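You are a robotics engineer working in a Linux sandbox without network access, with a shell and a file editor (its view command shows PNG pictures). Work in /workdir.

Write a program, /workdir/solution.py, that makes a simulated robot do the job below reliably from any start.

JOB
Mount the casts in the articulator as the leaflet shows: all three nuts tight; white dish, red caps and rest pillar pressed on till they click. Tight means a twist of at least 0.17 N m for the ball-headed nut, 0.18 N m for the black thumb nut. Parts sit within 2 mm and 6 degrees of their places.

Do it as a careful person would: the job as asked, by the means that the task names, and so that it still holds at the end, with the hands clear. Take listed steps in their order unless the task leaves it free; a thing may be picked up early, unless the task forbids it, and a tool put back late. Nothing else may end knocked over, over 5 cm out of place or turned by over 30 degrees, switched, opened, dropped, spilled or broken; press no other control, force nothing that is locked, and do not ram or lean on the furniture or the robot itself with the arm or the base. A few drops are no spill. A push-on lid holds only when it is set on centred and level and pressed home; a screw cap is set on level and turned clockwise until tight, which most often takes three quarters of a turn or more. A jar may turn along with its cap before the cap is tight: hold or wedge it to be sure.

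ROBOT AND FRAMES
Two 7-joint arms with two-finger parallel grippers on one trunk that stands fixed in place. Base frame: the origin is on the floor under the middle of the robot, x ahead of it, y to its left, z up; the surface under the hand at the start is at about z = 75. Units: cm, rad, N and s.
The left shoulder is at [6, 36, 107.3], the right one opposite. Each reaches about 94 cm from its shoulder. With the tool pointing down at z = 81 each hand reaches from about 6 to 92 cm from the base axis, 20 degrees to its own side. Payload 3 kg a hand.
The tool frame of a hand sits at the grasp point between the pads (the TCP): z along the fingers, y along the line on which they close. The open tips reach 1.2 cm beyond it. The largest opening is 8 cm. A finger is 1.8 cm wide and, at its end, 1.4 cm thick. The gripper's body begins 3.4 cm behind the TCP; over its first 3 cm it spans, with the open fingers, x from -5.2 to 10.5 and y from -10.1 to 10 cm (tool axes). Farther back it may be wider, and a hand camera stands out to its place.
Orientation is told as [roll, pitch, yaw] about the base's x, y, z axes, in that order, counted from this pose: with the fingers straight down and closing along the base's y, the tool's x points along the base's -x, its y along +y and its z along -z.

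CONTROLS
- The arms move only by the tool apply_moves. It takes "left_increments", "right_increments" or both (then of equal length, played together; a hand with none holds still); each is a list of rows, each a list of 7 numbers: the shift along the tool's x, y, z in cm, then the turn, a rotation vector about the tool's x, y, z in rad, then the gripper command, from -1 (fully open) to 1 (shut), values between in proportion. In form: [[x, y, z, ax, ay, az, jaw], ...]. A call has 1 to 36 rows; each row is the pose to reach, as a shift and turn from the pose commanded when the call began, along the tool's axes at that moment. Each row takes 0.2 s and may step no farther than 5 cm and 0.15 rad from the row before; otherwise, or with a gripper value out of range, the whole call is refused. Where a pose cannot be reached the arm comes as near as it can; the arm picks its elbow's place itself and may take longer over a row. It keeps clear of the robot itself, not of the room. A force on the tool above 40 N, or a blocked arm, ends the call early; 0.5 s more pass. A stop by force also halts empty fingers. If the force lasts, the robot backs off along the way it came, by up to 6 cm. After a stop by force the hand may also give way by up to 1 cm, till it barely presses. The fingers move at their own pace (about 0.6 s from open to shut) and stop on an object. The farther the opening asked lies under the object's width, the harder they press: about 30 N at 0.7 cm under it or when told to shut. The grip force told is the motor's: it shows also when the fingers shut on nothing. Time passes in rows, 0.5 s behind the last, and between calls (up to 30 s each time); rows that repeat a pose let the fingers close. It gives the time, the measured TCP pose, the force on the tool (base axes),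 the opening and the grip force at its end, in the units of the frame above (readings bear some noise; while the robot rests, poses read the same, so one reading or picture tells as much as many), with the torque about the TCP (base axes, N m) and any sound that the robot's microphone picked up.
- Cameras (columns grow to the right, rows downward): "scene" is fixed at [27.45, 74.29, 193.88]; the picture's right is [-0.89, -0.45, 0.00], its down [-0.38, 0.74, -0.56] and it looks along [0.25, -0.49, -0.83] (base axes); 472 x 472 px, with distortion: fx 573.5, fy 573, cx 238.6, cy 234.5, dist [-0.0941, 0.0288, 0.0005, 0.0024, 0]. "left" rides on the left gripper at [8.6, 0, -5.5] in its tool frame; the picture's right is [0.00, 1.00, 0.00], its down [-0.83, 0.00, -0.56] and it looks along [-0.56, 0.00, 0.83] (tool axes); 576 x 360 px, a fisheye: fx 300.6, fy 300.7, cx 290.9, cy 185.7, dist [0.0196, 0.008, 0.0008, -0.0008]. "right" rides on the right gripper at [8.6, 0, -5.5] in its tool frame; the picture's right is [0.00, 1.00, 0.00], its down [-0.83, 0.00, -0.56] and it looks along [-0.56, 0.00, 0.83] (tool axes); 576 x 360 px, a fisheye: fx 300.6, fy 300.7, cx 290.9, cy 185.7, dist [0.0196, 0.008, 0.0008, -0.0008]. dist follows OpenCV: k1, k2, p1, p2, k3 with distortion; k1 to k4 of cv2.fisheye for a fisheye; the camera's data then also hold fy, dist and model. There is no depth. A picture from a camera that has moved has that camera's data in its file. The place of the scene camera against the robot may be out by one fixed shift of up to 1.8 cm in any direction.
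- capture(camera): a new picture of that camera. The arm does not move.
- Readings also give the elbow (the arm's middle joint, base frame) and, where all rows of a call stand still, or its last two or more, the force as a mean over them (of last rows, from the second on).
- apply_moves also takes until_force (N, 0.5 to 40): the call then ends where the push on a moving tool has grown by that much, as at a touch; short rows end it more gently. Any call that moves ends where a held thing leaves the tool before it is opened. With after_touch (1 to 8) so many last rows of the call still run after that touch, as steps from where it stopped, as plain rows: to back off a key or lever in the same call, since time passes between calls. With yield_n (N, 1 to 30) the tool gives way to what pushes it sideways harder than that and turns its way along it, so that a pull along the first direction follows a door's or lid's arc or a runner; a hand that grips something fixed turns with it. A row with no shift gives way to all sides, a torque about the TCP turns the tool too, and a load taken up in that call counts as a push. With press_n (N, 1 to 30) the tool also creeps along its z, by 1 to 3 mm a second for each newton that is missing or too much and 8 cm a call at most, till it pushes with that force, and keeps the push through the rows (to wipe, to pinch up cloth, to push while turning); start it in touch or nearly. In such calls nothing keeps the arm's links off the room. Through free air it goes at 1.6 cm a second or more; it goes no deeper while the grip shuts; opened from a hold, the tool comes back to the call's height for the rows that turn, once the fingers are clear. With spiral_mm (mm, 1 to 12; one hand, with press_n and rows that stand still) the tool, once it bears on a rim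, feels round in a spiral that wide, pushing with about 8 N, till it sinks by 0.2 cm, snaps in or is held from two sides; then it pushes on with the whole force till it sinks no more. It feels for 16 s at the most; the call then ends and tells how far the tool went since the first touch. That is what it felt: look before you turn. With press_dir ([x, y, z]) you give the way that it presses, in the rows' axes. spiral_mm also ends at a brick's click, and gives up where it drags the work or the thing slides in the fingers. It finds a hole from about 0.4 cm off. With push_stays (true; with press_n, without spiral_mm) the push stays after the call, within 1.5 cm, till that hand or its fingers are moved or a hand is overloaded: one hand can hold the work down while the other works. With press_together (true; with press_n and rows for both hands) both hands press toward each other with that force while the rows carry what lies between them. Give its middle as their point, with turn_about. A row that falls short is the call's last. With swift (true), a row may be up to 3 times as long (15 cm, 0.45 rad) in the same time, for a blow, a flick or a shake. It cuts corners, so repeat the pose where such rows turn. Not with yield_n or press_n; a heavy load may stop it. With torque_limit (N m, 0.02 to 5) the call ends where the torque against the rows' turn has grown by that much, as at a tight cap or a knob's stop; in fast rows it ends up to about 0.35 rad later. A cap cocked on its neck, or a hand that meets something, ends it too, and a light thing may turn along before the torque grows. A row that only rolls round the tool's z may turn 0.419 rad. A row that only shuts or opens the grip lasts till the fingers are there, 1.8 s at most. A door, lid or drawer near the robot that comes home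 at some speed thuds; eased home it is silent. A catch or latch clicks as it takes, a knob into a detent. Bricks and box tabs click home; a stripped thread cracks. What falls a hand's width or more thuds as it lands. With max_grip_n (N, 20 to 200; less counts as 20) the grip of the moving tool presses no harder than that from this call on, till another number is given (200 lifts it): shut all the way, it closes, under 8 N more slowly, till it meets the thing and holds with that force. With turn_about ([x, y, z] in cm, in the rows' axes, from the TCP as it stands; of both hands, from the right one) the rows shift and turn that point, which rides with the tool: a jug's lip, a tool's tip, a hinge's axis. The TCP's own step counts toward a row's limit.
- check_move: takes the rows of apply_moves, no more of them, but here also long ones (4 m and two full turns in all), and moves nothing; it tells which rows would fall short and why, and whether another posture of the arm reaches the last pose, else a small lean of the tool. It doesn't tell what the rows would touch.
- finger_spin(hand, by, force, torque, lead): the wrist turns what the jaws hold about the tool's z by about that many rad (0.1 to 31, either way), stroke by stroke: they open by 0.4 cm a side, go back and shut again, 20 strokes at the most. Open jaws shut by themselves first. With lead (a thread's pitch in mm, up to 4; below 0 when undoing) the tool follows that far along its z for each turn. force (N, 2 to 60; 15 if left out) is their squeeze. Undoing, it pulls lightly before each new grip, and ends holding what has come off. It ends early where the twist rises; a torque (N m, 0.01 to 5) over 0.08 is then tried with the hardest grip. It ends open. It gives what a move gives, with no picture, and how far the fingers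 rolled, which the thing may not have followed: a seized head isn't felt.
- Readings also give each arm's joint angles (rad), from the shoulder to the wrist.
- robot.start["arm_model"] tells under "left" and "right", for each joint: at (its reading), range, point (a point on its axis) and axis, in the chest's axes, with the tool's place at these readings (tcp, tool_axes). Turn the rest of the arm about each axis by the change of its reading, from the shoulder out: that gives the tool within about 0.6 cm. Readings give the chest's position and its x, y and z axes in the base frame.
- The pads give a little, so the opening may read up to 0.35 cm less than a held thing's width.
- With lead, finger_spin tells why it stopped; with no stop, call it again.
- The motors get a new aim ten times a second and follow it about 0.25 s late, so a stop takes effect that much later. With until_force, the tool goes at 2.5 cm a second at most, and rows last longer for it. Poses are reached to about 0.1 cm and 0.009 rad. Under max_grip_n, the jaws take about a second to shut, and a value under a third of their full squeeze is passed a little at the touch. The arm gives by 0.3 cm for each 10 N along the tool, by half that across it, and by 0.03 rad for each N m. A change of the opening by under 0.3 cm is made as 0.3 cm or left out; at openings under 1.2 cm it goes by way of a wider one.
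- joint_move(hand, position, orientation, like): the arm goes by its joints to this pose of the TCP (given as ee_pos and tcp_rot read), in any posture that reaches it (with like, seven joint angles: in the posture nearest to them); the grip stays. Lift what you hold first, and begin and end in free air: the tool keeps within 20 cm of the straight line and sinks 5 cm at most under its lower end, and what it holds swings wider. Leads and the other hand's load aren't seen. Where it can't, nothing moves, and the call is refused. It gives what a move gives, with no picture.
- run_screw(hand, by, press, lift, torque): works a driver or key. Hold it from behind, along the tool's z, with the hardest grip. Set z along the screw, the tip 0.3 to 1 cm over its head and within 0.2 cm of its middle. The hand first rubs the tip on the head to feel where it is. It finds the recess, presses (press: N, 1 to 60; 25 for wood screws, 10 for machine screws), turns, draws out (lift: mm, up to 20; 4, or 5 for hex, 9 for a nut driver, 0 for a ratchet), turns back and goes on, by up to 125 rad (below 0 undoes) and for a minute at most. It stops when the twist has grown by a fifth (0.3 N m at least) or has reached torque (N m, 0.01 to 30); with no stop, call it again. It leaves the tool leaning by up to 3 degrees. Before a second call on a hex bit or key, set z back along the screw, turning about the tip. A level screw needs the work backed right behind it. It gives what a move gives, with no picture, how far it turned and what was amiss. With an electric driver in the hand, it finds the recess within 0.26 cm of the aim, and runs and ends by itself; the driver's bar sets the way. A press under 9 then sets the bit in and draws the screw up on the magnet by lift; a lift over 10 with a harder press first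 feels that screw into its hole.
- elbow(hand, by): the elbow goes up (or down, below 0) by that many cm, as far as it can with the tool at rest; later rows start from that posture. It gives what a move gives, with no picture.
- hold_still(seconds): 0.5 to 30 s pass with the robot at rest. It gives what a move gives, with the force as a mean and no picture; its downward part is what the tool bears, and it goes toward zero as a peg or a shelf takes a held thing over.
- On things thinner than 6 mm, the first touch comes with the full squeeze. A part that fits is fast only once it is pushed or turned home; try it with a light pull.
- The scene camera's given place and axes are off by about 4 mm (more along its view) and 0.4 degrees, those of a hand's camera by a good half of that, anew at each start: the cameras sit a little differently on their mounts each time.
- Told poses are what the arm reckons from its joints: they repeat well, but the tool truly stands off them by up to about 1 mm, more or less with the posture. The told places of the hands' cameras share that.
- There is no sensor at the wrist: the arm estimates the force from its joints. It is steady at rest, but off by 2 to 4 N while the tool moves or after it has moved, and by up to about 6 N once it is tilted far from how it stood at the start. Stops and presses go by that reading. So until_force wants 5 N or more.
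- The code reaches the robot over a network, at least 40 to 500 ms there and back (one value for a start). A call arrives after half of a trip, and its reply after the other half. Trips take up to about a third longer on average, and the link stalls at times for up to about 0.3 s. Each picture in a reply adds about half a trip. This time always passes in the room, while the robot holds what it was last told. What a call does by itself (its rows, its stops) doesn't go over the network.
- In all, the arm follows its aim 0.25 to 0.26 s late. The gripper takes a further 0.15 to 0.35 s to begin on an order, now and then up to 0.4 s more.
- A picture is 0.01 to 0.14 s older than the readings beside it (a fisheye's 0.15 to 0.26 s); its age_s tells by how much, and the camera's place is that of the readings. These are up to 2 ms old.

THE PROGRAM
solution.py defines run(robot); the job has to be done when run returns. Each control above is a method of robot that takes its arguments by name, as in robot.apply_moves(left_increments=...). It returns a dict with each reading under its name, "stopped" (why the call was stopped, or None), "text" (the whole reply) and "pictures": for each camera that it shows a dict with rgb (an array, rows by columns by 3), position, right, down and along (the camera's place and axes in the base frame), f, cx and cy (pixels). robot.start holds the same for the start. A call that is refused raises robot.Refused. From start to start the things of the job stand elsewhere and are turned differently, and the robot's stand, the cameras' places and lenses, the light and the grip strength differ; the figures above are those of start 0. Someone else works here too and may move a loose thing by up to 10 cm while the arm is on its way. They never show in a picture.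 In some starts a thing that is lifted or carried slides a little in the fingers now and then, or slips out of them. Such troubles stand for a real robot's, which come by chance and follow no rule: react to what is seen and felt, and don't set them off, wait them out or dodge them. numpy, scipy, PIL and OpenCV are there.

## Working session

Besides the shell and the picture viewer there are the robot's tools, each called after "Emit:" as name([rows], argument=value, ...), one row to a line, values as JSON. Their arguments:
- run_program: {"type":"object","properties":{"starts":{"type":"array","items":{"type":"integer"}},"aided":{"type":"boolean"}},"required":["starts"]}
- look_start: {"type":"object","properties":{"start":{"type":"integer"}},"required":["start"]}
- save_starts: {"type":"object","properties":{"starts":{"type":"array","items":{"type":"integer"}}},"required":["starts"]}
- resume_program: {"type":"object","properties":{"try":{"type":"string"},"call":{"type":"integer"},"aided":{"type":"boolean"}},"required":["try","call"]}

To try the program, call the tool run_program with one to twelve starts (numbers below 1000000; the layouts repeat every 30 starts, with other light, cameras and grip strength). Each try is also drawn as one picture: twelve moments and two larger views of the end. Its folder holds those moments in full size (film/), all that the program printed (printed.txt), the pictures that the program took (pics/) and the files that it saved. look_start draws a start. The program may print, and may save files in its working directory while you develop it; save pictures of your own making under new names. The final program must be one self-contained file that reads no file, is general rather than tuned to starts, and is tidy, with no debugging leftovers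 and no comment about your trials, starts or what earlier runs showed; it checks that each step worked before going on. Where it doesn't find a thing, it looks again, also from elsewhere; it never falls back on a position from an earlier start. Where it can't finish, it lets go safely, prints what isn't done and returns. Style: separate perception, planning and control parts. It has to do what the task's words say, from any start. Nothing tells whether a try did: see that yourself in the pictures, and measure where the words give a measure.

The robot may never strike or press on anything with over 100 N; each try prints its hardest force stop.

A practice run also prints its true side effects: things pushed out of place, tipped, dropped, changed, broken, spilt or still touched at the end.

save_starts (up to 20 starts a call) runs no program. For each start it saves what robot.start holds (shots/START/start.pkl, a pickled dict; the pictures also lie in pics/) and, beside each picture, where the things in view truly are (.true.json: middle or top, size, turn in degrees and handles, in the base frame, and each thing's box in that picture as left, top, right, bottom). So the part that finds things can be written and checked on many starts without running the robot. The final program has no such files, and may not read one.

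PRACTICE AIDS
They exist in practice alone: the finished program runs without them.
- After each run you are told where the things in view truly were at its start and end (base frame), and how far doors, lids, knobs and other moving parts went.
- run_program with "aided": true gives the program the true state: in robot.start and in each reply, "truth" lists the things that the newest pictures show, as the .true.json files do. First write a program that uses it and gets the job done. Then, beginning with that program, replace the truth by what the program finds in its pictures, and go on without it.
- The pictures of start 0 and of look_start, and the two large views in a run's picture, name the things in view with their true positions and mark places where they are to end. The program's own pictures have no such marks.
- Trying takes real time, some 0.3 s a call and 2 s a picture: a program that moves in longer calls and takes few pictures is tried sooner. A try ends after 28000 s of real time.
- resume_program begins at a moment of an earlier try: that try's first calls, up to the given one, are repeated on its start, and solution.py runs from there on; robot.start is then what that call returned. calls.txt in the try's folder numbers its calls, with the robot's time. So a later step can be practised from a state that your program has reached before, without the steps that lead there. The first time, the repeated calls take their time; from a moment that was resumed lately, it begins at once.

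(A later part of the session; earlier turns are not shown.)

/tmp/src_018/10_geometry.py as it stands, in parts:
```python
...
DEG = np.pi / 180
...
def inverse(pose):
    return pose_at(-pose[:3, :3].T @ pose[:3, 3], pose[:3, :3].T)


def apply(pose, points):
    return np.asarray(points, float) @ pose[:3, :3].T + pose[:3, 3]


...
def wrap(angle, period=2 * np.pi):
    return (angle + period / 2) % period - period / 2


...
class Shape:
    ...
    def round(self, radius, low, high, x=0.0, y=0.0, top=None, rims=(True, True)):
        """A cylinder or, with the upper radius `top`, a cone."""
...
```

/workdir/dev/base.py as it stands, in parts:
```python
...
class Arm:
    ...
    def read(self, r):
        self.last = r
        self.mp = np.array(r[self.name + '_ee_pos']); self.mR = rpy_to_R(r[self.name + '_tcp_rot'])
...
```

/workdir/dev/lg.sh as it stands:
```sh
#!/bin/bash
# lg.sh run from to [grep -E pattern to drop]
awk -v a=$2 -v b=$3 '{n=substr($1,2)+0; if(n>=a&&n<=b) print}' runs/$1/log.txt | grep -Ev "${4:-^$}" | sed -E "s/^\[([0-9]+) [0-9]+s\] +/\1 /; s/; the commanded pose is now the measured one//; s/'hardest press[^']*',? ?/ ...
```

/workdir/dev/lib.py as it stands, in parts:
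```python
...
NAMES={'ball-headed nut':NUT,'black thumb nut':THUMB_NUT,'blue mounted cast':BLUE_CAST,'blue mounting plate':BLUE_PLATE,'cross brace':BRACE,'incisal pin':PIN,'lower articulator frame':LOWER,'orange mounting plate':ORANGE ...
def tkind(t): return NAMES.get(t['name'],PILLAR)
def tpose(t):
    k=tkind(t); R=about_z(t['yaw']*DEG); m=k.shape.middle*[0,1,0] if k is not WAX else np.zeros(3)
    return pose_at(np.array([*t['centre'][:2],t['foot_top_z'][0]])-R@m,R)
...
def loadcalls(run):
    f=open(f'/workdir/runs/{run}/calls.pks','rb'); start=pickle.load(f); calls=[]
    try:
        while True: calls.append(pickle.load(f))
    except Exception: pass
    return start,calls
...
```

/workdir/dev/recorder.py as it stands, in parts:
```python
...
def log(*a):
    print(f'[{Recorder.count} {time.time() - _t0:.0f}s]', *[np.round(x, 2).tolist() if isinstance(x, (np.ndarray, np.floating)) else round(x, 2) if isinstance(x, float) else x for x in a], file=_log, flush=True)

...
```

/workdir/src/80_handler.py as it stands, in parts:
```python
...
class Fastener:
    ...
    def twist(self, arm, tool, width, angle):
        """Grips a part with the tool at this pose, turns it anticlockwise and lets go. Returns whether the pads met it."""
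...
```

Emit:
run_program(starts=[131,122,116,117,118,119,128,139], aided=true)

```text
start 131: the program ran to its end; ended at 1309 s after 502 calls; force stops 0; side effects: none; picture: runs/026_start131/film.png
truly, at the start (base frame, cm): lower articulator frame middle [61.4, -1.2, 76.5], turned -96.0 degrees; square post middle [65.7, 32.1, 80.2], turned -88.0 degrees; square post middle [65.9, 25.6, 80.2], turned -88.0 degrees; cross brace middle [66.2, 17.6, 77.0], turned -88.0 degrees; blue mounting plate middle [74.9, 43.9, 75.8], turned 130.0 degrees; yellow mounted cast middle [56.3, 22.9, 77.6], turned -88.0 degrees; red wax bite middle [47.7, 11.9, 76.3], turned -145.0 degrees; blue mounted cast middle [54.9, 32.5, 77.9], turned 30.0 degrees; orange mounting plate middle [37.6, 11.8, 77.1], turned 120.0 degrees; upper articulator frame middle [63.0, -19.7, 77.1], turned 179.0 degrees; incisal pin middle [66.5, -40.4, 82.1], turned -94.0 degrees; ball-headed nut middle [40.8, -20.9, 77.2], turned 7.0 degrees; ball-headed nut middle [54.1, -41.5, 77.2], turned 22.0 degrees; black thumb nut middle [46.2, -10.2, 75.6], turned 160.0 degrees; white incisal dish middle [38.4, -30.8, 76.2], turned -23.0 degrees; red joint cap middle [50.4, 1.5, 75.7], turned -2.0 degrees
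truly, at the end (base frame, cm): lower articulator frame middle [61.4, -1.2, 76.5], turned -96.0 degrees; square post middle [66.7, -6.4, 81.0], turned -101.0 degrees; square post middle [67.8, 2.7, 81.0], turned -11.0 degrees; cross brace middle [67.3, -1.8, 84.0], turned -96.0 degrees; blue mounting plate middle [61.7, -1.2, 77.4], turned 84.0 degrees; yellow mounted cast middle [61.4, -1.2, 79.4], turned -96.0 degrees; red wax bite middle [61.2, -1.2, 81.4], turned -96.0 degrees; blue mounted cast middle [61.4, -1.2, 83.7], turned -96.0 degrees; orange mounting plate middle [61.7, -1.2, 86.7], turned -95.0 degrees; upper articulator frame middle [61.4, -1.2, 87.3], turned -96.0 degrees; incisal pin middle [55.5, -0.5, 84.1], turned -46.0 degrees; ball-headed nut middle [67.8, 2.7, 85.8], turned 117.0 degrees; ball-headed nut middle [66.7, -6.4, 85.8], turned 139.0 degrees; black thumb nut middle [61.7, -1.2, 87.9], turned 174.0 degrees; white incisal dish middle [55.5, -0.5, 77.3], turned -23.0 degrees; red joint cap middle [67.7, 2.8, 88.0], turned -26.0 degrees
The casts are mounted.

start 122: the program ran to its end; ended at 1500 s after 622 calls; force stops 0; side effects: none; picture: runs/026_start122/film.png
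truly, at the start (base frame, cm): lower articulator frame middle [67.6, 7.6, 76.5], turned -79.0 degrees; square post middle [70.4, 41.7, 80.2], turned -90.0 degrees; square post middle [70.3, 35.2, 80.2], turned -90.0 degrees; cross brace middle [70.3, 27.2, 77.0], turned -90.0 degrees; blue mounting plate middle [74.2, 52.2, 75.8], turned 67.0 degrees; yellow mounted cast middle [60.6, 32.8, 77.6], turned -90.0 degrees; red wax bite middle [56.9, 23.6, 76.3], turned 17.0 degrees; blue mounted cast middle [89.9, 39.2, 77.1], turned -2.0 degrees; orange mounting plate middle [44.2, 10.3, 76.4], turned -62.0 degrees; upper articulator frame middle [62.3, -12.9, 77.7], turned -100.0 degrees; incisal pin middle [72.5, -30.5, 82.1], turned -90.0 degrees; ball-headed nut middle [54.9, -38.7, 76.4], turned 153.0 degrees; ball-headed nut middle [46.7, -7.6, 77.2], turned -16.0 degrees; black thumb nut middle [54.2, 12.6, 75.6], turned 148.0 degrees; white incisal dish middle [46.1, 1.6, 75.7], turned 31.0 degrees; red joint cap middle [75.4, -10.8, 76.5], turned 70.0 degrees
truly, at the end (base frame, cm): lower articulator frame middle [60.1, 3.9, 76.5], turned -79.0 degrees; square post middle [66.7, 0.6, 81.0], turned -82.0 degrees; square post middle [64.9, 9.6, 81.0], turned -81.0 degrees; cross brace middle [65.9, 5.1, 84.0], turned -79.0 degrees; blue mounting plate middle [60.3, 4.0, 77.4], turned 102.0 degrees; yellow mounted cast middle [60.1, 3.9, 79.4], turned -78.0 degrees; red wax bite middle [59.8, 3.9, 81.4], turned -79.0 degrees; blue mounted cast middle [60.0, 4.0, 83.7], turned -79.0 degrees; orange mounting plate middle [60.3, 4.0, 86.7], turned -77.0 degrees; upper articulator frame middle [60.0, 4.0, 87.3], turned -79.0 degrees; incisal pin middle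 [54.2, 2.9, 84.1], turned 174.0 degrees; ball-headed nut middle [66.7, 0.6, 85.8], turned -29.0 degrees; ball-headed nut middle [64.9, 9.6, 85.8], turned 54.0 degrees; black thumb nut middle [60.3, 4.0, 87.9], turned -7.0 degrees; white incisal dish middle [54.2, 2.8, 77.3], turned -21.0 degrees; red joint cap middle [64.9, 9.6, 88.0], turned 85.0 degrees
Trying again: the wax bite is not home.
Trying again: the left arm stopped on its way (stopped in row 6 (left hand): the held thing left the tool; the commanded pose is now the measured one).
Trying again: the right arm stopped on its way (stopped in row 8 (right hand): the held thing left the tool; the commanded pose is now the measured one).
The casts are mounted.

start 116: the program ran to its end; ended at 1512 s after 572 calls; force stops 0; side effects: none; picture: runs/026_start116/film.png
truly, at the start (base frame, cm): lower articulator frame middle [61.6, 6.7, 76.5], turned -93.0 degrees; square post middle [64.6, 46.6, 80.2], turned -83.0 degrees; square post middle [65.4, 40.1, 80.2], turned -83.0 degrees; cross brace middle [66.3, 32.2, 77.0], turned -83.0 degrees; blue mounting plate middle [65.2, 18.3, 75.8], turned -175.0 degrees; yellow mounted cast middle [56.0, 36.5, 77.6], turned -83.0 degrees; red wax bite middle [46.4, 29.1, 76.3], turned 168.0 degrees; blue mounted cast middle [62.4, 53.1, 77.5], turned -152.0 degrees; orange mounting plate middle [81.6, 34.4, 76.4], turned 63.0 degrees; upper articulator frame middle [66.2, -16.5, 77.6], turned 8.0 degrees; incisal pin middle [67.7, -28.5, 82.1], turned -87.0 degrees; ball-headed nut middle [50.6, 6.8, 76.4], turned -20.0 degrees; ball-headed nut middle [54.3, -38.0, 76.4], turned 90.0 degrees; black thumb nut middle [39.8, -19.6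, 76.4], turned -160.0 degrees; white incisal dish middle [44.0, 5.2, 75.7], turned -180.0 degrees; red joint cap middle [48.8, -33.2, 76.5], turned 12.0 degrees
truly, at the end (base frame, cm): lower articulator frame middle [50.9, 14.1, 76.5], turned -94.0 degrees; square post middle [56.4, 9.1, 81.0], turned -99.0 degrees; square post middle [57.1, 18.3, 81.0], turned -98.0 degrees; cross brace middle [56.8, 13.7, 84.0], turned -93.0 degrees; blue mounting plate middle [51.1, 14.1, 77.4], turned -4.0 degrees; yellow mounted cast middle [50.9, 14.1, 79.4], turned -94.0 degrees; red wax bite middle [50.7, 14.2, 81.4], turned -95.0 degrees; blue mounted cast middle [50.9, 14.2, 83.7], turned -94.0 degrees; orange mounting plate middle [51.2, 14.1, 86.7], turned 87.0 degrees; upper articulator frame middle [50.9, 14.1, 87.3], turned -94.0 degrees; incisal pin middle [44.9, 14.4, 84.1], turned -13.0 degrees; ball-headed nut middle [57.1, 18.3, 85.8], turned 41.0 degrees; ball-headed nut middle [56.4, 9.1, 85.8], turned 108.0 degrees; black thumb nut middle [51.2, 14.1, 87.9], turned -20.0 degrees; white incisal dish middle [45.0, 14.5, 77.3], turned 162.0 degrees; red joint cap middle [56.4, 9.1, 88.0], turned -62.0 degrees
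Trying again: the right arm stopped on its way (stopped in row 4 (right hand): the held thing left the tool; the commanded pose is now the measured one).
The casts are mounted.

start 117: the program ran to its end; ended at 1439 s after 584 calls; force stops 0; side effects: none; picture: runs/026_start117/film.png
truly, at the start (base frame, cm): lower articulator frame middle [67.8, 0.9, 76.5], turned -102.0 degrees; square post middle [77.5, 38.0, 80.2], turned -90.0 degrees; square post middle [77.5, 31.5, 80.2], turned -90.0 degrees; cross brace middle [77.5, 23.5, 77.0], turned -90.0 degrees; blue mounting plate middle [83.3, 38.4, 76.3], turned 160.0 degrees; yellow mounted cast middle [67.8, 29.0, 77.6], turned -90.0 degrees; red wax bite middle [52.8, 3.6, 75.5], turned -177.0 degrees; blue mounted cast middle [53.6, 38.9, 77.9], turned -170.0 degrees; orange mounting plate middle [86.9, 49.2, 76.4], turned 92.0 degrees; upper articulator frame middle [68.5, -17.6, 77.4], turned -3.0 degrees; incisal pin middle [77.5, -37.4, 82.1], turned -93.0 degrees; ball-headed nut middle [58.8, -38.1, 77.2], turned -104.0 degrees; ball-headed nut middle [53.0, -21.4, 77.2], turned -12.0 degrees; black thumb nut middle [69.5, -41.9, 76.3], turned -54.0 degrees; white incisal dish middle [52.7, -2.5, 75.7], turned 128.0 degrees; red joint cap middle [56.6, -28.8, 76.5], turned 32.0 degrees
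truly, at the end (base frame, cm): lower articulator frame middle [61.1, 2.0, 76.5], turned -102.0 degrees; square post middle [65.8, -3.7, 81.0], turned -106.0 degrees; square post middle [67.7, 5.3, 81.0], turned -16.0 degrees; cross brace middle [66.8, 0.9, 84.0], turned -102.0 degrees; blue mounting plate middle [61.3, 2.0, 77.4], turned 168.0 degrees; yellow mounted cast middle [61.0, 2.0, 79.4], turned -102.0 degrees; red wax bite middle [60.8, 2.1, 81.4], turned -103.0 degrees; blue mounted cast middle [61.0, 2.0, 83.7], turned -103.0 degrees; orange mounting plate middle [61.2, 2.0, 86.7], turned 79.0 degrees; upper articulator frame middle [60.9, 2.1, 87.3], turned -102.0 degrees; incisal pin middle [55.0, 3.3, 84.1], turned 89.0 degrees; ball-headed nut middle [65.8, -3.7, 85.8], turned 119.0 degrees; ball-headed nut middle [67.7, 5.3, 85.8], turned 103.0 degrees; black thumb nut middle [61.2, 2.0, 87.9], turned 151.0 degrees; white incisal dish middle [55.3, 3.3, 77.3], turned -176.0 degrees; red joint cap middle [67.6, 5.4, 87.9], turned -1.0 degrees
Trying again: the left arm stopped on its way (stopped in row 11 (left hand): the held thing left the tool; the commanded pose is now the measured one).
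The casts are mounted.

start 118: the program ran to its end; ended at 1489 s after 565 calls; force stops 0; side effects: none; picture: runs/026_start118/film.png
truly, at the start (base frame, cm): lower articulator frame middle [72.6, 2.7, 76.5], turned -101.0 degrees; square post middle [76.6, 35.8, 80.2], turned -93.0 degrees; square post middle [76.2, 29.3, 80.2], turned -93.0 degrees; cross brace middle [75.7, 21.3, 77.0], turned -93.0 degrees; blue mounting plate middle [67.5, 39.4, 76.6], turned 18.0 degrees; yellow mounted cast middle [66.3, 27.4, 77.6], turned -93.0 degrees; red wax bite middle [57.2, 6.4, 75.5], turned 178.0 degrees; blue mounted cast middle [54.4, 24.1, 77.9], turned 158.0 degrees; orange mounting plate middle [65.9, 19.5, 77.2], turned 9.0 degrees; upper articulator frame middle [72.9, -15.3, 77.3], turned -117.0 degrees; incisal pin middle [78.4, -34.8, 82.1], turned -90.0 degrees; ball-headed nut middle [69.7, -46.4, 76.4], turned -132.0 degrees; ball-headed nut middle [77.7, -28.5, 77.2], turned 36.0 degrees; black thumb nut middle [56.5, -25.7, 76.4], turned 98.0 degrees; white incisal dish middle [73.4, -39.0, 76.5], turned -137.0 degrees; red joint cap middle [59.9, -0.8, 75.7], turned -12.0 degrees
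truly, at the end (base frame, cm): lower articulator frame middle [63.8, -2.0, 76.5], turned -91.0 degrees; square post middle [69.6, -6.6, 81.0], turned -95.0 degrees; square post middle [69.7, 2.6, 81.0], turned -5.0 degrees; cross brace middle [69.7, -2.0, 84.0], turned -90.0 degrees; blue mounting plate middle [64.0, -1.9, 77.4], turned 90.0 degrees; yellow mounted cast middle [63.7, -1.9, 79.4], turned -92.0 degrees; red wax bite middle [63.5, -1.9, 81.4], turned -92.0 degrees; blue mounted cast middle [63.7, -1.9, 83.7], turned -91.0 degrees; orange mounting plate middle [64.0, -1.9, 86.7], turned 180.0 degrees; upper articulator frame middle [63.7, -1.9, 87.3], turned -91.0 degrees; incisal pin middle [57.8, -1.8, 84.1], turned 169.0 degrees; ball-headed nut middle [69.6, -6.6, 85.8], turned -12.0 degrees; ball-headed nut middle [69.7, 2.6, 85.8], turned 120.0 degrees; black thumb nut middle [64.0, -1.9, 87.9], turned -100.0 degrees; white incisal dish middle [57.8, -1.9, 77.3], turned -177.0 degrees; red joint cap middle [69.7, 2.6, 88.0], turned 20.0 degrees
Trying again: the thumb nut has moved.
The casts are mounted.

start 119: the program ran to its end; ended at 1546 s after 565 calls; force stops 0; side effects: none; picture: runs/026_start119/film.png
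truly, at the start (base frame, cm): lower articulator frame middle [72.7, -4.8, 76.5], turned -94.0 degrees; square post middle [82.7, 32.6, 80.2], turned -89.0 degrees; square post middle [82.8, 26.1, 80.2], turned -89.0 degrees; cross brace middle [83.0, 18.1, 77.0], turned -89.0 degrees; blue mounting plate middle [56.0, 32.7, 76.6], turned 176.0 degrees; yellow mounted cast middle [73.1, 23.4, 77.6], turned -89.0 degrees; red wax bite middle [56.7, -9.3, 75.5], turned 136.0 degrees; blue mounted cast middle [63.3, 44.2, 77.1], turned 152.0 degrees; orange mounting plate middle [58.2, 17.1, 77.3], turned 168.0 degrees; upper articulator frame middle [73.5, -27.8, 77.6], turned -44.0 degrees; incisal pin middle [82.5, -40.5, 82.1], turned -90.0 degrees; ball-headed nut middle [61.7, -16.0, 76.8], turned -85.0 degrees; ball-headed nut middle [55.0, -40.2, 77.2], turned 170.0 degrees; black thumb nut middle [54.2, -29.9, 76.3], turned 67.0 degrees; white incisal dish middle [57.5, 1.6, 75.7], turned -163.0 degrees; red joint cap middle [68.5, -45.7, 76.2], turned -63.0 degrees
truly, at the end (base frame, cm): lower articulator frame middle [61.5, -1.0, 76.5], turned -94.0 degrees; square post middle [67.0, -5.9, 81.0], turned -98.0 degrees; square post middle [67.6, 3.2, 81.0], turned -98.0 degrees; cross brace middle [67.4, -1.3, 84.0], turned -93.0 degrees; blue mounting plate middle [61.7, -1.0, 77.4], turned -93.0 degrees; yellow mounted cast middle [61.5, -1.0, 79.4], turned -94.0 degrees; red wax bite middle [61.2, -1.0, 81.4], turned -94.0 degrees; blue mounted cast middle [61.4, -1.0, 83.7], turned -94.0 degrees; orange mounting plate middle [61.7, -1.0, 86.7], turned 177.0 degrees; upper articulator frame middle [61.4, -1.0, 87.3], turned -94.0 degrees; incisal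 pin middle [55.5, -0.5, 84.1], turned -63.0 degrees; ball-headed nut middle [67.6, 3.2, 85.8], turned 8.0 degrees; ball-headed nut middle [67.0, -5.9, 85.8], turned -20.0 degrees; black thumb nut middle [61.7, -1.0, 87.9], turned 156.0 degrees; white incisal dish middle [55.6, -0.6, 77.3], turned 68.0 degrees; red joint cap middle [67.6, 3.2, 88.0], turned 21.0 degrees
The casts are mounted.

start 128: the program ran to its end; ended at 1669 s after 598 calls; force stops 0; side effects: none; picture: runs/026_start128/film.png
truly, at the start (base frame, cm): lower articulator frame middle [70.4, -1.8, 76.5], turned -82.0 degrees; square post middle [77.5, 33.0, 80.2], turned -90.0 degrees; square post middle [77.5, 26.5, 80.2], turned -90.0 degrees; cross brace middle [77.5, 18.5, 77.0], turned -90.0 degrees; blue mounting plate middle [49.5, 10.6, 76.5], turned -60.0 degrees; yellow mounted cast middle [67.7, 24.0, 77.6], turned -90.0 degrees; red wax bite middle [66.3, 45.2, 75.5], turned -56.0 degrees; blue mounted cast middle [56.3, 37.1, 77.9], turned -38.0 degrees; orange mounting plate middle [50.7, -3.6, 76.4], turned 34.0 degrees; upper articulator frame middle [67.7, -20.3, 77.3], turned 154.0 degrees; incisal pin middle [77.5, -40.5, 82.1], turned -90.0 degrees; ball-headed nut middle [65.1, -36.1, 77.2], turned 29.0 degrees; ball-headed nut middle [93.9, -37.1, 76.4], turned 100.0 degrees; black thumb nut middle [79.9, -31.3, 76.4], turned 165.0 degrees; white incisal dish middle [65.1, -42.1, 76.5], turned -160.0 degrees; red joint cap middle [51.9, -19.0, 76.5], turned 38.0 degrees
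truly, at the end (base frame, cm): lower articulator frame middle [63.5, -0.2, 76.5], turned -82.0 degrees; square post middle [69.9, -3.9, 81.0], turned -86.0 degrees; square post middle [68.6, 5.2, 81.0], turned -86.0 degrees; cross brace middle [69.3, 0.8, 84.0], turned -82.0 degrees; blue mounting plate middle [63.7, -0.1, 77.4], turned 100.0 degrees; yellow mounted cast middle [63.5, -0.2, 79.4], turned -79.0 degrees; red wax bite middle [63.2, -0.2, 81.4], turned -79.0 degrees; blue mounted cast middle [63.4, -0.2, 83.7], turned -78.0 degrees; orange mounting plate middle [63.6, -0.1, 86.7], turned 104.0 degrees; upper articulator frame middle [63.4, -0.2, 87.3], turned -82.0 degrees; incisal pin middle [57.6, -1.0, 84.1], turned -52.0 degrees; ball-headed nut middle [68.6, 5.2, 85.8], turned 135.0 degrees; ball-headed nut middle [69.9, -3.9, 85.8], turned 62.0 degrees; black thumb nut middle [63.6, -0.1, 87.9], turned -99.0 degrees; white incisal dish middle [57.6, -1.1, 77.3], turned -160.0 degrees; red joint cap middle [68.5, 5.2, 88.0], turned 148.0 degrees
Trying again: the hands had no room to move the ball-headed nut.
Trying again: the right arm stopped on its way (stopped in row 18 (right hand): the held thing left the tool; the commanded pose is now the measured one).
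The casts are mounted.

start 139: the program ran to its end; ended at 1398 s after 574 calls; force stops 0; side effects: none; picture: runs/026_start139/film.png
truly, at the start (base frame, cm): lower articulator frame middle [70.2, -4.3, 76.5], turned -81.0 degrees; square post middle [78.8, 31.9, 80.2], turned -94.0 degrees; square post middle [78.4, 25.5, 80.2], turned -94.0 degrees; cross brace middle [77.8, 17.5, 77.0], turned -94.0 degrees; blue mounting plate middle [47.7, 19.6, 76.2], turned -134.0 degrees; yellow mounted cast middle [68.5, 23.7, 77.6], turned -94.0 degrees; red wax bite middle [67.8, 43.4, 75.5], turned -67.0 degrees; blue mounted cast middle [69.5, 9.2, 77.9], turned 120.0 degrees; orange mounting plate middle [54.9, 38.3, 77.2], turned -87.0 degrees; upper articulator frame middle [70.4, -23.2, 77.6], turned -90.0 degrees; incisal pin middle [77.0, -38.5, 82.1], turned -90.0 degrees; ball-headed nut middle [59.0, -32.3, 77.2], turned -161.0 degrees; ball-headed nut middle [60.4, -21.6, 77.2], turned -179.0 degrees; black thumb nut middle [57.4, -8.4, 75.6], turned -117.0 degrees; white incisal dish middle [53.2, 2.2, 75.7], turned 83.0 degrees; red joint cap middle [88.3, -38.2, 75.7], turned -69.0 degrees
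truly, at the end (base frame, cm): lower articulator frame middle [59.7, -4.1, 76.5], turned -81.0 degrees; square post middle [66.2, -7.7, 81.0], turned 4.0 degrees; square post middle [64.7, 1.4, 81.0], turned 4.0 degrees; cross brace middle [65.4, -3.1, 84.0], turned -81.0 degrees; blue mounting plate middle [59.9, -4.1, 77.4], turned 9.0 degrees; yellow mounted cast middle [59.6, -4.1, 79.4], turned -81.0 degrees; red wax bite middle [59.4, -4.1, 81.4], turned -81.0 degrees; blue mounted cast middle [59.6, -4.1, 83.7], turned -80.0 degrees; orange mounting plate middle [59.8, -4.1, 86.7], turned 11.0 degrees; upper articulator frame middle [59.6, -4.2, 87.3], turned -81.0 degrees; incisal pin middle [53.6, -5.1, 84.1], turned 156.0 degrees; ball-headed nut middle [66.1, -7.7, 85.8], turned 21.0 degrees; ball-headed nut middle [64.7, 1.3, 85.8], turned 26.0 degrees; black thumb nut middle [59.8, -4.1, 87.9], turned -125.0 degrees; white incisal dish middle [53.8, -5.0, 77.3], turned 96.0 degrees; red joint cap middle [66.1, -7.8, 88.0], turned 135.0 degrees
Trying again: the thumb nut has moved.
The casts are mounted.
```

```bash
cd /workdir; python3 dev/sm.py 026 | sed -E 's/@[0-9]+//g' | cut -c1-420; ls runs/026_start128; head -c 1500 runs/026_start128/calls.txt
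```

```text
026_start116 [571 3223s scene[] way:ball-headed nut stop |0 snap |1 |2 |3 |4 s12.5 s12.5 T10.0 |5 s12.5 s12.5 T9.2 |6 JJ |7 |8 |9 |10 |11 |12 STOP367(stopped in row 4 (right hand): the held thing left the ) 
  !!367 'right arm stopped on its way (stopped in row 4 (right hand): held thing left tool; commanded pose is now meas
 stop lowfind374:0.10 lowfind374:0.10 |13 s12.5 s12.5 T9.62 T0.56 |14 snap |15 snap |16 stop J snap p25 |17 |finished
026_start117 [583 3115s scene[] way:wax bite stop |0 snap |1 |2 |3 STOP147(stopped in row 11 (left hand): the held thing left the ) 
  !!147 'left arm stopped on its way (stopped in row 11 (left hand): held thing left tool; commanded pose is now measu
 stop |4 s12.5 s12.5 T9.46 |5 s12.5 s12.5 T9.44 |6 |7 |8 |9 |10 |11 |12 |13 stop J s12.5 s12.5 T9.27 T0.56 |14 snap |15 snap |16 stop JJ snap p25 |17 |finished
026_start118 [564 3169s scene[] way:red cap stop |0 snap |1 |2 |3 |4 s12.5 s12.5 T9.18 |5 s12.5 s12.5 T9.43 |6 |7 |8 |9 |10 |11 |12 |13 
  !!385 'thumb nut has moved')
 s12.5 s12.5 T9.25 T0.82 |14 snap |15 snap |16 stop snap p25 |17 |finished
026_start119 [564 3195s scene[] way:white dish stop |0 spiral snap |1 |2 |3 |4 s12.5 s12.5 s12.5 T0.04 |5 s12.5 s12.5 T9.25 |6 |7 |8 |9 |10 |11 |12 |13 stop s12.5 s12.5 T9.6 T0.56 |14 snap |15 snap |16 stop JJ snap p25 |17 |finished
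026_start122 [621 3266s scene[] way:rest pillar stop |0 snap |1 |2 |3 |4 s12.5 s12.5 T9.49 |5 s12.5 s12.5 T9.7 |6 |7 |8 JJ spiral spiral 
  !!319 'wax bite is not home')
 |9 STOP352(stopped in row 6 (left hand): the held thing left the t) 
  !!352 'left arm stopped on its way (stopped in row 6 (left hand): held thing left tool; commanded pose is now measur
 |10 |11 |12 |13 s12.5 s12.5 T9.44 T0.84 |14 snap |15 JJ STOP540(stopped in row 8 (right hand): the held thing left the ) 
  !!540 'right arm stopped on its way (stopped in row 8 (right hand): held thing left tool; commanded pose is now meas
 snap |16 stop J snap p25 |17 |finished
026_start128 [597 3434s scene[] |0 spiral snap |1 |2 |3 |4 s12.5 s12.5 T9.63 |5 stop JJJ 
  !!208 'hands had no room to move ball-headed nut')
 stop s12.5 s12.5 T9.44 |6 JJJJ |7 |8 |9 |10 spiral |11 |12 |13 s12.5 s12.5 T9.49 T0.56 |14 snap |15 snap |16 stop JJ STOP534(stopped in row 18 (right hand): the held thing left the) 
  !!534 'right arm stopped on its way (stopped in row 18 (right hand): held thing left tool; commanded pose is now mea
 stop JJJJ snap p25 |17 |finished
026_start131 [501 2912s scene[] |0 snap |1 |2 |3 |4 J s12.5 s12.5 T9.91 |5 s12.5 s12.5 T10.0 |6 |7 |8 |9 |10 |11 |12 |13 s12.5 s12.5 T11.8 T0.54 |14 snap p25 |15 snap |16 stop snap p25 |17 |finished
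026_start139 [573 3012s scene['rest pil 0.00 0,0'] scene[] way:thumb nut stop 
  !!59 'thumb nut has moved')
 way:thumb nut stop |0 snap |1 |2 |3 |4 s12.5 s12.5 T9.44 |5 s12.5 s12.5 T9.44 |6 JJJJ |7 |8 |9 |10 |11 |12 |13 JJ s12.5 s12.5 T9.09 T0.84 |14 snap |15 snap |16 stop snap p25 |17 |finished
calls.pks
calls.txt
film
film.png
log.txt
pics
printed.txt
solution.py
state0.pkl
state1.pkl
state10.pkl
state11.pkl
state12.pkl
state13.pkl
state14.pkl
state15.pkl
state16.pkl
state17.pkl
state2.pkl
state3.pkl
state4.pkl
state5.pkl
state6.pkl
state7.pkl
state8.pkl
state9.pkl
1 2.8 s apply_moves
2 5.0 s apply_moves
3 7.7 s apply_moves
4 8.1 s capture
5 10.1 s apply_moves
6 10.5 s capture
7 12.5 s apply_moves
8 12.9 s capture
9 15.5 s apply_moves
10 15.9 s capture
11 17.9 s apply_moves
12 18.3 s capture
13 20.7 s apply_moves
14 21.1 s capture
15 24.5 s apply_moves
16 27.1 s apply_moves
17 27.5 s capture
18 29.6 s apply_moves
19 30.0 s capture
20 32.0 s apply_moves
21 32.5 s capture
22 35.1 s apply_moves
23 35.4 s capture
24 37.6 s apply_moves
25 38.0 s capture
26 40.2 s apply_moves
27 40.6 s capture
28 72.1 s apply_moves
29 72.4 s capture
30 76.1 s apply_moves
31 76.5 s capture
32 80.2 s apply_moves
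33 80.5 s capture
34 82.2 s apply_moves
35 83.5 s apply_moves
36 85.7 s apply_moves
37 87.7 s apply_moves
38 89.2 s apply_moves
39 91.0 s apply_moves
40 93.5 s apply_moves
41 95.4 s apply_moves
42 97.3 s apply_moves
43 101.2 s apply_moves
44 101.6 s capture
45 105.1 s apply_moves
46 105.5 s capture
47 108.9 s apply_moves
48 109.3 s capture
49 114.9 s apply_moves
50 120.7 s apply_moves
51 121.1 s capture
52 124.6 s apply_moves
53 124.9 s capture
54 128.3 s apply_moves
55 128.7 s capture
56 135.6 s apply_moves
57 140.2 s apply_moves
58 140.6 s capture
59 144.2 s apply_moves
60 144.6 s capture
61 149.1 s apply_moves
62 149.5 s capture
63 151.2 s apply_moves
64 152.5 s apply_moves
65 154.2 s apply_moves
66 156.6 s apply_moves
67 157.8 s apply_moves
68 162.8 s apply_moves
69 163.2 s capture
70 165.4 s apply_moves
71 165.8 s capture
72 167.4 s apply_moves
73 
```

View /workdir/runs/026_start128/film.png

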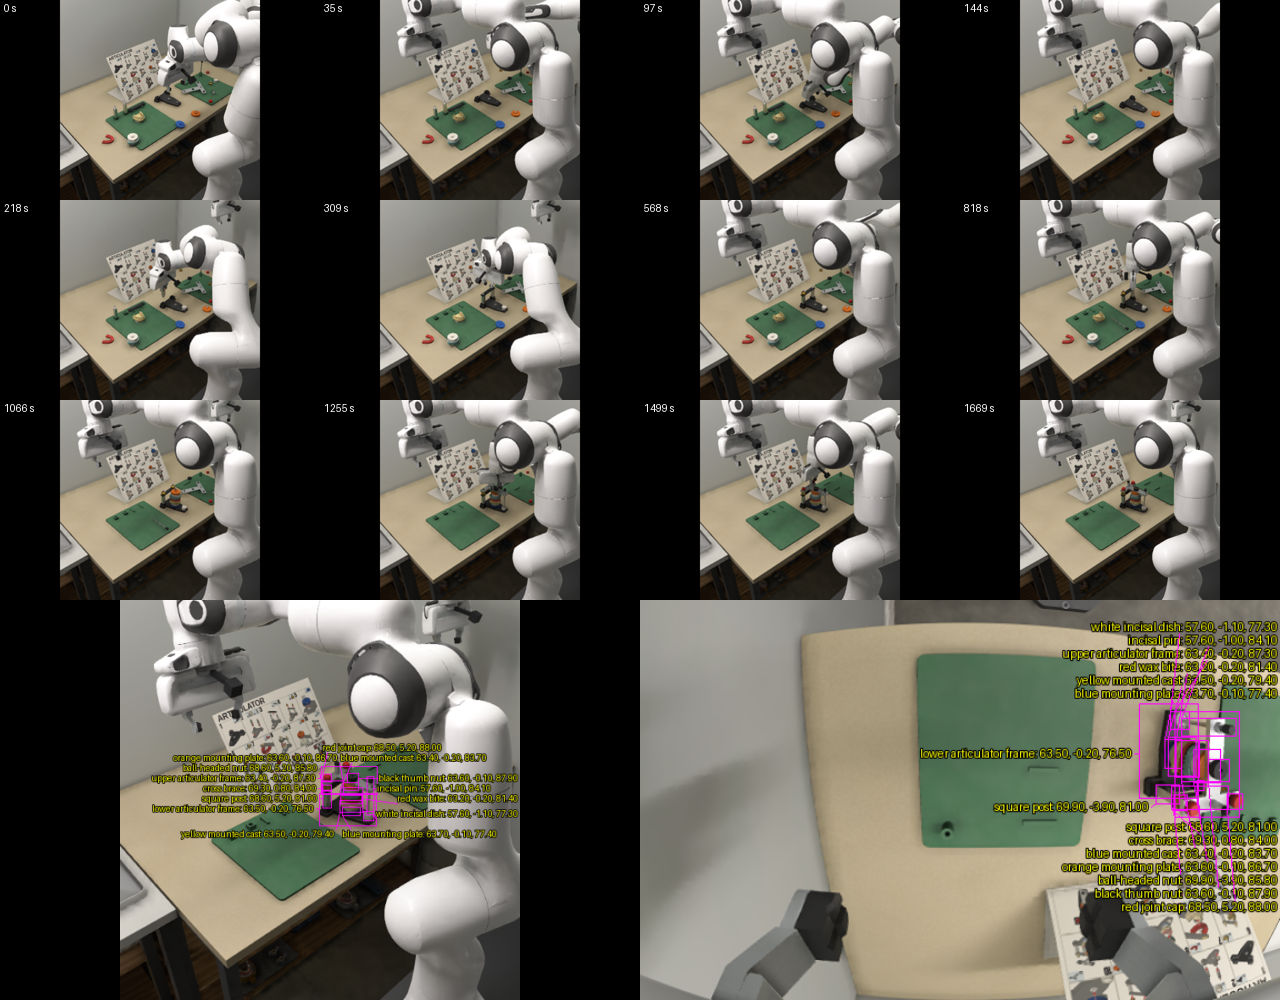

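```bash
cd /workdir/dev; export OMP_NUM_THREADS=1 OPENBLAS_NUM_THREADS=1; cat > t48.py <<'E'
from lib import *
import collections
D=collections.defaultdict(list)
for run in sorted(glob.glob('/workdir/runs/02[0235-9]*')):
    run=run.split('/')[-1]
    try: L=open(f'/workdir/runs/{run}/log.txt').read()
    except OSError: continue
    if '== finished' not in L or '== 16' not in L: continue
    st,calls=loadcalls(run); T=[r['truth'] for k,n,kw,r in calls if r.get('truth')]
    if not T: continue
    T=T[-1]; f=[t for t in T if t['name'].startswith('lower')]
    if not f: continue
    F=tpose(f[0])
    for t in T:
        if t['name'] not in NAMES or t is f[0]: continue
        k=tkind(t); c=apply(inverse(F),t['centre']); sym=k.symmetry
        D[t['name']].append([abs(c[0]),c[1],c[2],wrap((t['yaw']-f[0]['yaw'])*DEG,2*np.pi/sym)/DEG if sym else 0,t['tilt']])
for n,v in D.items():
    v=np.array(v); print(f'{n:26s}',len(v),'min',v.min(0).round(2),'max',v.max(0).round(2),'yaw mean %.1f'%v[:,3].mean())
print(collections.Counter(np.array(D['square post'])[:,3].round().tolist()))
E
python3 t48.py
```

```text
square post                54 min [ 4.5   5.52  6.   -5.    0.  ] max [ 4.7   5.72  6.   -2.    1.  ] yaw mean -4.2
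cross brace                27 min [0.   5.51 9.   0.   0.  ] max [0.18 5.73 9.   1.   1.  ] yaw mean 0.4
blue mounting plate        27 min [ 0.   -0.04  2.4  -2.    0.  ] max [0.1  0.06 2.4  2.   0.  ] yaw mean 0.1
yellow mounted cast        27 min [ 0.   -0.35  4.4  -2.    0.  ] max [ 0.11 -0.23  4.4   3.    0.  ] yaw mean -0.2
red wax bite               27 min [ 0.   -0.65  6.4  -2.    0.  ] max [ 0.14 -0.43  6.4   3.    0.  ] yaw mean -0.5
blue mounted cast          27 min [ 0.   -0.43  8.7  -3.    0.  ] max [ 0.12 -0.13  8.7   4.    0.  ] yaw mean -0.1
orange mounting plate      27 min [ 0.   -0.23 11.7  -3.    0.  ] max [ 0.12  0.07 11.7   6.    0.  ] yaw mean 1.1
upper articulator frame    27 min [ 0.   -0.45 12.3  -1.    0.  ] max [ 0.12 -0.23 12.3   1.    0.  ] yaw mean 0.0
incisal pin                27 min [ 0.   -8.17  1.    0.    0.  ] max [ 9.24 -6.14  9.1   0.   84.  ] yaw mean 0.0
ball-headed nut            54 min [ 4.5   5.46 10.8   0.    0.  ] max [ 4.7   5.72 10.8   0.    1.  ] yaw mean 0.0
black thumb nut            27 min [ 0.   -0.23 12.9   0.    0.  ] max [ 0.13  0.07 12.9   0.    0.  ] yaw mean 0.0
white incisal dish         27 min [ 0.   -6.26  2.3   0.    0.  ] max [ 0.1  -6.12  2.3   0.    0.  ] yaw mean 0.0
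red joint cap              27 min [ 4.5   5.42 12.9   0.    0.  ] max [ 4.7   5.69 13.    0.    0.  ] yaw mean 0.0
Counter({-4.0: 31, -5.0: 17, -3.0: 5, -2.0: 1})
```

```bash
cd /workdir/dev; export OMP_NUM_THREADS=1 OPENBLAS_NUM_THREADS=1; sed -i "s/^    F=tpose(f\[0\])/    F=tpose(f[0]); row=[]/; s/^for n,v in D.items():/    print(run[:3],run[9:],' '.join(f'{n[:4]} {D[n][-1][0]:.2f},{D[n][-1][1]-y:+.2f},{D[n][-1][3]:+.0f},t{D[n][-1][4]:.0f}' for n,y in(('yellow mounted cast',-.3),('red wax bite',-.5),('blue mounted cast',-.3),('orange mounting plate',0),('incisal pin',-6.2))))\nfor n,v in []:/" t48.py; python3 t48.py
```

```text
020 10 yell 0.00,+0.07,+1,t0 red  0.05,-0.03,+1,t0 blue 0.02,-0.03,+2,t0 oran 0.02,-0.14,+2,t0 inci 0.04,-0.13,+0,t1
020 14 yell 0.10,+0.05,+0,t0 red  0.05,-0.05,+0,t0 blue 0.08,-0.05,-1,t0 oran 0.11,-0.15,-1,t0 inci 0.06,-0.02,+0,t1
020 16 yell 0.01,-0.03,-2,t0 red  0.04,-0.03,-2,t0 blue 0.01,-0.03,-2,t0 oran 0.09,-0.12,+0,t0 inci 0.04,-0.20,+0,t2
020 17 yell 0.00,-0.03,-1,t0 red  0.01,-0.03,-1,t0 blue 0.00,-0.03,-1,t0 oran 0.00,-0.14,+0,t0 inci 0.01,-0.14,+0,t0
020 9 yell 0.11,-0.02,-1,t0 red  0.03,-0.03,-2,t0 blue 0.10,+0.08,-3,t0 oran 0.08,-0.03,-3,t0 inci 0.13,-0.05,+0,t1
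022 111 yell 0.00,+0.06,-1,t0 red  0.01,-0.03,-2,t0 blue 0.00,-0.03,-1,t0 oran 0.00,-0.14,+1,t0 inci 0.00,-0.04,+0,t1
022 97 yell 0.00,+0.07,-1,t0 red  0.00,+0.06,-2,t0 blue 0.00,+0.07,-1,t0 oran 0.00,-0.03,-1,t0 inci 0.00,-0.13,+0,t1
022 98 yell 0.01,-0.03,+0,t0 red  0.04,-0.03,+0,t0 blue 0.01,-0.03,+0,t0 oran 0.03,-0.04,+1,t0 inci 0.06,-0.10,+0,t2
023 103 yell 0.00,-0.03,-1,t0 red  0.01,-0.03,+0,t0 blue 0.00,-0.03,+0,t0 oran 0.00,-0.14,+1,t0 inci 9.24,-1.97,+0,t84
023 110 yell 0.09,-0.05,-2,t0 red  0.06,-0.04,-2,t0 blue 0.09,-0.05,-1,t0 oran 0.01,-0.14,+2,t0 inci 0.05,-0.19,+0,t2
023 93 yell 0.10,+0.05,+0,t0 red  0.14,-0.07,+1,t0 blue 0.08,-0.05,+1,t0 oran 0.12,-0.16,+3,t0 inci 0.13,-0.17,+0,t1
023 96 yell 0.00,+0.07,+0,t0 red  0.01,-0.03,-1,t0 blue 0.00,+0.07,-1,t0 oran 0.10,-0.04,-1,t0 inci 0.00,-0.04,+0,t1
025 105 yell 0.10,+0.07,-1,t0 red  0.10,-0.03,-1,t0 blue 0.00,-0.04,-1,t0 oran 0.00,-0.13,+1,t0 inci 0.10,-0.14,+0,t1
025 108 yell 0.00,+0.07,+0,t0 red  0.00,+0.07,-1,t0 blue 0.00,+0.16,-1,t0 oran 0.01,+0.06,+0,t0 inci 0.00,+0.06,+0,t1
025 109 yell 0.02,-0.03,+0,t0 red  0.04,-0.15,+0,t0 blue 0.03,-0.13,+0,t0 oran 0.00,-0.23,+2,t0 inci 0.07,-0.20,+0,t1
025 113 yell 0.10,+0.07,+0,t0 red  0.12,-0.03,-1,t0 blue 0.10,+0.07,-1,t0 oran 0.08,+0.07,+1,t0 inci 0.02,-0.05,+0,t1
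025 115 yell 0.10,+0.07,+0,t0 red  0.00,-0.03,+0,t0 blue 0.00,-0.03,+1,t0 oran 0.00,-0.13,+2,t0 inci 0.00,-0.13,+0,t2
025 92 yell 0.02,-0.03,+1,t0 red  0.04,-0.05,+1,t0 blue 0.08,-0.05,+3,t0 oran 0.02,-0.14,+5,t0 inci 0.04,-0.08,+0,t2
025 94 yell 0.00,+0.07,-1,t0 red  0.10,+0.06,-1,t0 blue 0.00,+0.17,+0,t0 oran 0.10,+0.06,+0,t0 inci 0.00,-0.03,+0,t1
026 116 yell 0.00,+0.07,+0,t0 red  0.09,+0.06,-1,t0 blue 0.10,+0.06,+0,t0 oran 0.02,+0.06,+1,t0 inci 0.12,-0.04,+0,t2
026 117 yell 0.02,-0.03,+0,t0 red  0.04,-0.05,-1,t0 blue 0.02,-0.03,-1,t0 oran 0.02,-0.14,+1,t0 inci 0.00,-0.27,+0,t2
026 118 yell 0.10,-0.04,-1,t0 red  0.09,-0.04,-1,t0 blue 0.10,-0.04,+0,t0 oran 0.10,-0.04,+1,t0 inci 0.10,-0.04,+0,t1
026 119 yell 0.00,+0.07,+0,t0 red  0.02,-0.03,+0,t0 blue 0.01,-0.03,+0,t0 oran 0.01,-0.04,+1,t0 inci 0.08,-0.06,+0,t2
026 122 yell 0.00,+0.06,+1,t0 red  0.06,-0.03,+0,t0 blue 0.12,-0.01,+0,t0 oran 0.06,-0.02,+2,t0 inci 0.14,-0.02,+0,t1
026 128 yell 0.00,+0.07,+3,t0 red  0.04,-0.03,+3,t0 blue 0.01,-0.03,+4,t0 oran 0.09,-0.12,+6,t0 inci 0.03,+0.01,+0,t1
026 131 yell 0.00,+0.07,+0,t0 red  0.02,+0.07,+0,t0 blue 0.00,+0.07,+0,t0 oran 0.03,+0.06,+1,t0 inci 0.08,+0.02,+0,t1
026 139 yell 0.02,-0.03,+0,t0 red  0.05,-0.03,+0,t0 blue 0.02,-0.03,+1,t0 oran 0.02,-0.14,+2,t0 inci 0.03,-0.22,+0,t2
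Counter({-4.0: 31, -5.0: 17, -3.0: 5, -2.0: 1})
```

```bash
cd /workdir/dev; export OMP_NUM_THREADS=1 OPENBLAS_NUM_THREADS=1; cat > t49.py <<'E'
from lib import *
import re
names=('blue mounting plate','yellow mounted cast','blue mounted cast','orange mounting plate','upper articulator frame')
for run in sorted(glob.glob('/workdir/runs/02[235-9]*')):
    run=run.split('/')[-1]
    L=open(f'/workdir/runs/{run}/log.txt').read()
    if '== finished' not in L or '== 16' not in L: continue
    marks={int(m[2]):int(m[1]) for m in re.finditer(r'\[(\d+) \d+s\] == (\d+)',L)}
    spins=[(int(m[1]),m[2]) for m in re.finditer(r'\[(\d+) \d+s\] +finger_spin the twist.*? ([\d.]+) \[',L)]
    st,calls=loadcalls(run); T=[(k,r['truth']) for k,n,kw,r in calls if r.get('truth')]
    def at(k0,after=True):
        for k,t in (T if after else T[::-1]):
            if (k>=k0 if after else k<=k0):
                d={x['name']:x for x in t}
                if 'lower articulator frame' in d and all(n in d for n in names):
                    return ' '.join('%+d'%round(wrap((d[n]['yaw']-d['lower articulator frame']['yaw'])*DEG,np.pi/2)/DEG) for n in names)
    s=[x for x in spins if marks[13]<x[0]<=marks[14]]
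    print(run[:3],run[9:].ljust(4),'before',at(marks[13],False),'| tight',at(s[0][0]),'| squared',at(s[-1][0]),s[-1][1],'| end',at(9999,False))
E
python3 t49.py; cd ..; W=220 dev/lg.sh 026_start128 400 480 'frame|hover|held|seat|plan|find' | tail -12
```

```text
022 111  before +0 +0 +1 +1 +0 | tight -2 -3 -6 -7 +0 | squared -1 -2 -2 +1 +0 0.54 | end -1 -1 -1 +1 +0
022 97   before +0 +0 +0 +0 +0 | tight -1 -2 -5 -6 +1 | squared -1 -1 -2 -1 +0 1.13 | end -1 -1 -1 -1 +0
022 98   before +1 +2 +2 +2 +0 | tight +0 -2 -5 -6 +1 | squared +0 +0 -1 +1 +1 0.47 | end +0 +0 +0 +1 +0
023 103  before +0 +1 +1 +1 +1 | tight -1 -2 -4 -6 +1 | squared +0 -1 +0 +2 +1 0.84 | end +0 -1 +0 +1 +0
023 110  before +0 -1 +0 +0 +1 | tight -1 -4 -5 -6 +1 | squared -1 -3 -1 +2 +1 0.56 | end +0 -2 -1 +2 +0
023 93   before +1 +1 +0 +0 +1 | tight -1 -2 -4 -6 +1 | squared +1 +0 +1 +4 +1 0.56 | end +1 +0 +1 +3 +0
023 96   before +1 +0 +1 +1 +1 | tight +0 -2 -5 -6 +1 | squared +0 -1 -2 +0 +1 0.56 | end +0 +0 -1 -1 +0
025 105  before +1 +0 -1 -1 +0 | tight -1 -3 -6 -7 +0 | squared +1 -1 -2 +1 +0 0.38 | end +1 -1 -1 +1 +0
025 108  before +1 +1 +1 +1 +0 | tight -1 -2 -5 -6 +1 | squared +0 -1 -1 +1 +1 0.56 | end +0 +0 -1 +0 +1
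025 109  before +0 +0 +0 +0 +0 | tight -1 -2 -4 -6 +1 | squared +0 -1 -1 +2 +1 0.84 | end +0 +0 +0 +2 +0
025 113  before +0 -1 +0 +0 +0 | tight -1 -3 -5 -7 +0 | squared -1 -1 -2 +2 +1 0.84 | end -1 +0 -1 +1 +0
025 115  before +2 +1 +2 +1 +0 | tight -1 -2 -5 -6 +1 | squared +0 +0 +0 +3 +1 0.84 | end +0 +0 +1 +2 +0
025 92   before -3 +0 +0 +2 +0 | tight -4 -3 -5 -7 +1 | squared -2 +1 +2 +6 +0 0.65 | end -2 +1 +3 +5 +0
025 94   before +1 +0 +0 +0 +0 | tight -1 -3 -6 -7 +1 | squared +0 -1 -2 +0 +1 0.56 | end +0 -1 +0 +0 +0
026 116  before +0 +0 -1 -2 +0 | tight -2 -4 -6 -7 +0 | squared +0 +0 -1 +1 +0 0.56 | end +0 +0 +0 +1 +0
026 117  before +0 +0 +0 +0 +0 | tight -1 -2 -5 -6 +1 | squared +0 +0 -1 +2 +1 0.56 | end +0 +0 -1 +1 +0
026 118  before +0 +0 +1 +1 +1 | tight -1 -3 -5 -6 +1 | squared +1 -1 +0 +3 +1 0.82 | end +1 -1 +0 +1 +0
026 119  before +0 +1 +1 +3 +0 | tight +0 -2 -5 -7 +0 | squared +1 +0 -1 +2 +1 0.56 | end +1 +0 +0 +1 +0
026 122  before +1 +1 +1 +1 +0 | tight -1 -2 -4 -6 +1 | squared +0 +1 -1 +3 +1 0.84 | end +1 +1 +0 +2 +0
026 128  before +3 +4 +4 +4 +0 | tight +0 +0 -4 -7 +0 | squared +2 +3 +3 +6 +1 0.56 | end +2 +3 +4 +6 +0
026 131  before -1 +0 -1 +0 +0 | tight -1 -2 -5 -7 +0 | squared +0 +0 +0 +1 +0 0.54 | end +0 +0 +0 +1 +0
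026 139  before +0 +0 -1 +0 +0 | tight -1 -3 -5 -7 +0 | squared +0 +0 +0 +3 +1 0.84 | end +0 +0 +1 +2 +0
426 lower False [-0.02,-0.05,-0.05] [-0.1,0.6,0.4]  [-0.6,0.7,-1]
435 lower True [0.07,0.03,0.99] [0.1,0.2,0.1] [-0.05 0.09 12.91 y120.1 t0.2] [-0.4,0.4,-0.7]
436 press 7 [] None [-0.09 0.10 12.89 y120 t0.1] 89.30 [-1.8,-2,8.3] [-0.32,0.02,0.16] []
437 press 7 ['torque_limit'] None [-0.08 0.04 12.85 y-80.5 t0.4] 89.26 [1.4,1.3,6.5] [0.08,-0.25,0.06] []
444 finger_spin None 12.57 [-0.03 0.00 13.99 y45.1 t0.4] 4.52 [-1,-1,-0.9]
446 finger_spin None 12.57 [-0.02 -0.04 13.92 y45.4 t0.2] 4.51 [-1,-0.7,-1.7]
449 finger_spin the twist at the wrist rose to the torque asked for 9.49 [-0.02 -0.02 13.94 y83 t0.1] 4.56 [-1.7,0.4,-1]
452 mounted 0.75 n145 g-0.4 [-0.02 0.04 12.27 y120 t0.9] meant [-0.03 0.02 12.32 y120 t0] [([-0.05,0.03,12.97],-105,0)]
468 finger_spin the twist at the wrist rose to the torque asked for 0.56 [-0.06 0.03 14.08 y-124.6 t0.1] 4.46 [-1.4,0.2,-1.9]
471 mounted 0.74 n151 g-0.2 [-0.04 0.04 12.28 y120 t0.3] meant [-0.03 0.02 12.32 y120 t0] [([-0.08,-0.07,13],-98,0)]
471 == 14 red cap t 1404.8
478 recheck 0.57 [51.98,-18.98,76.5] [51.98 -18.98 75.80 y-101.7 t0.1]
```

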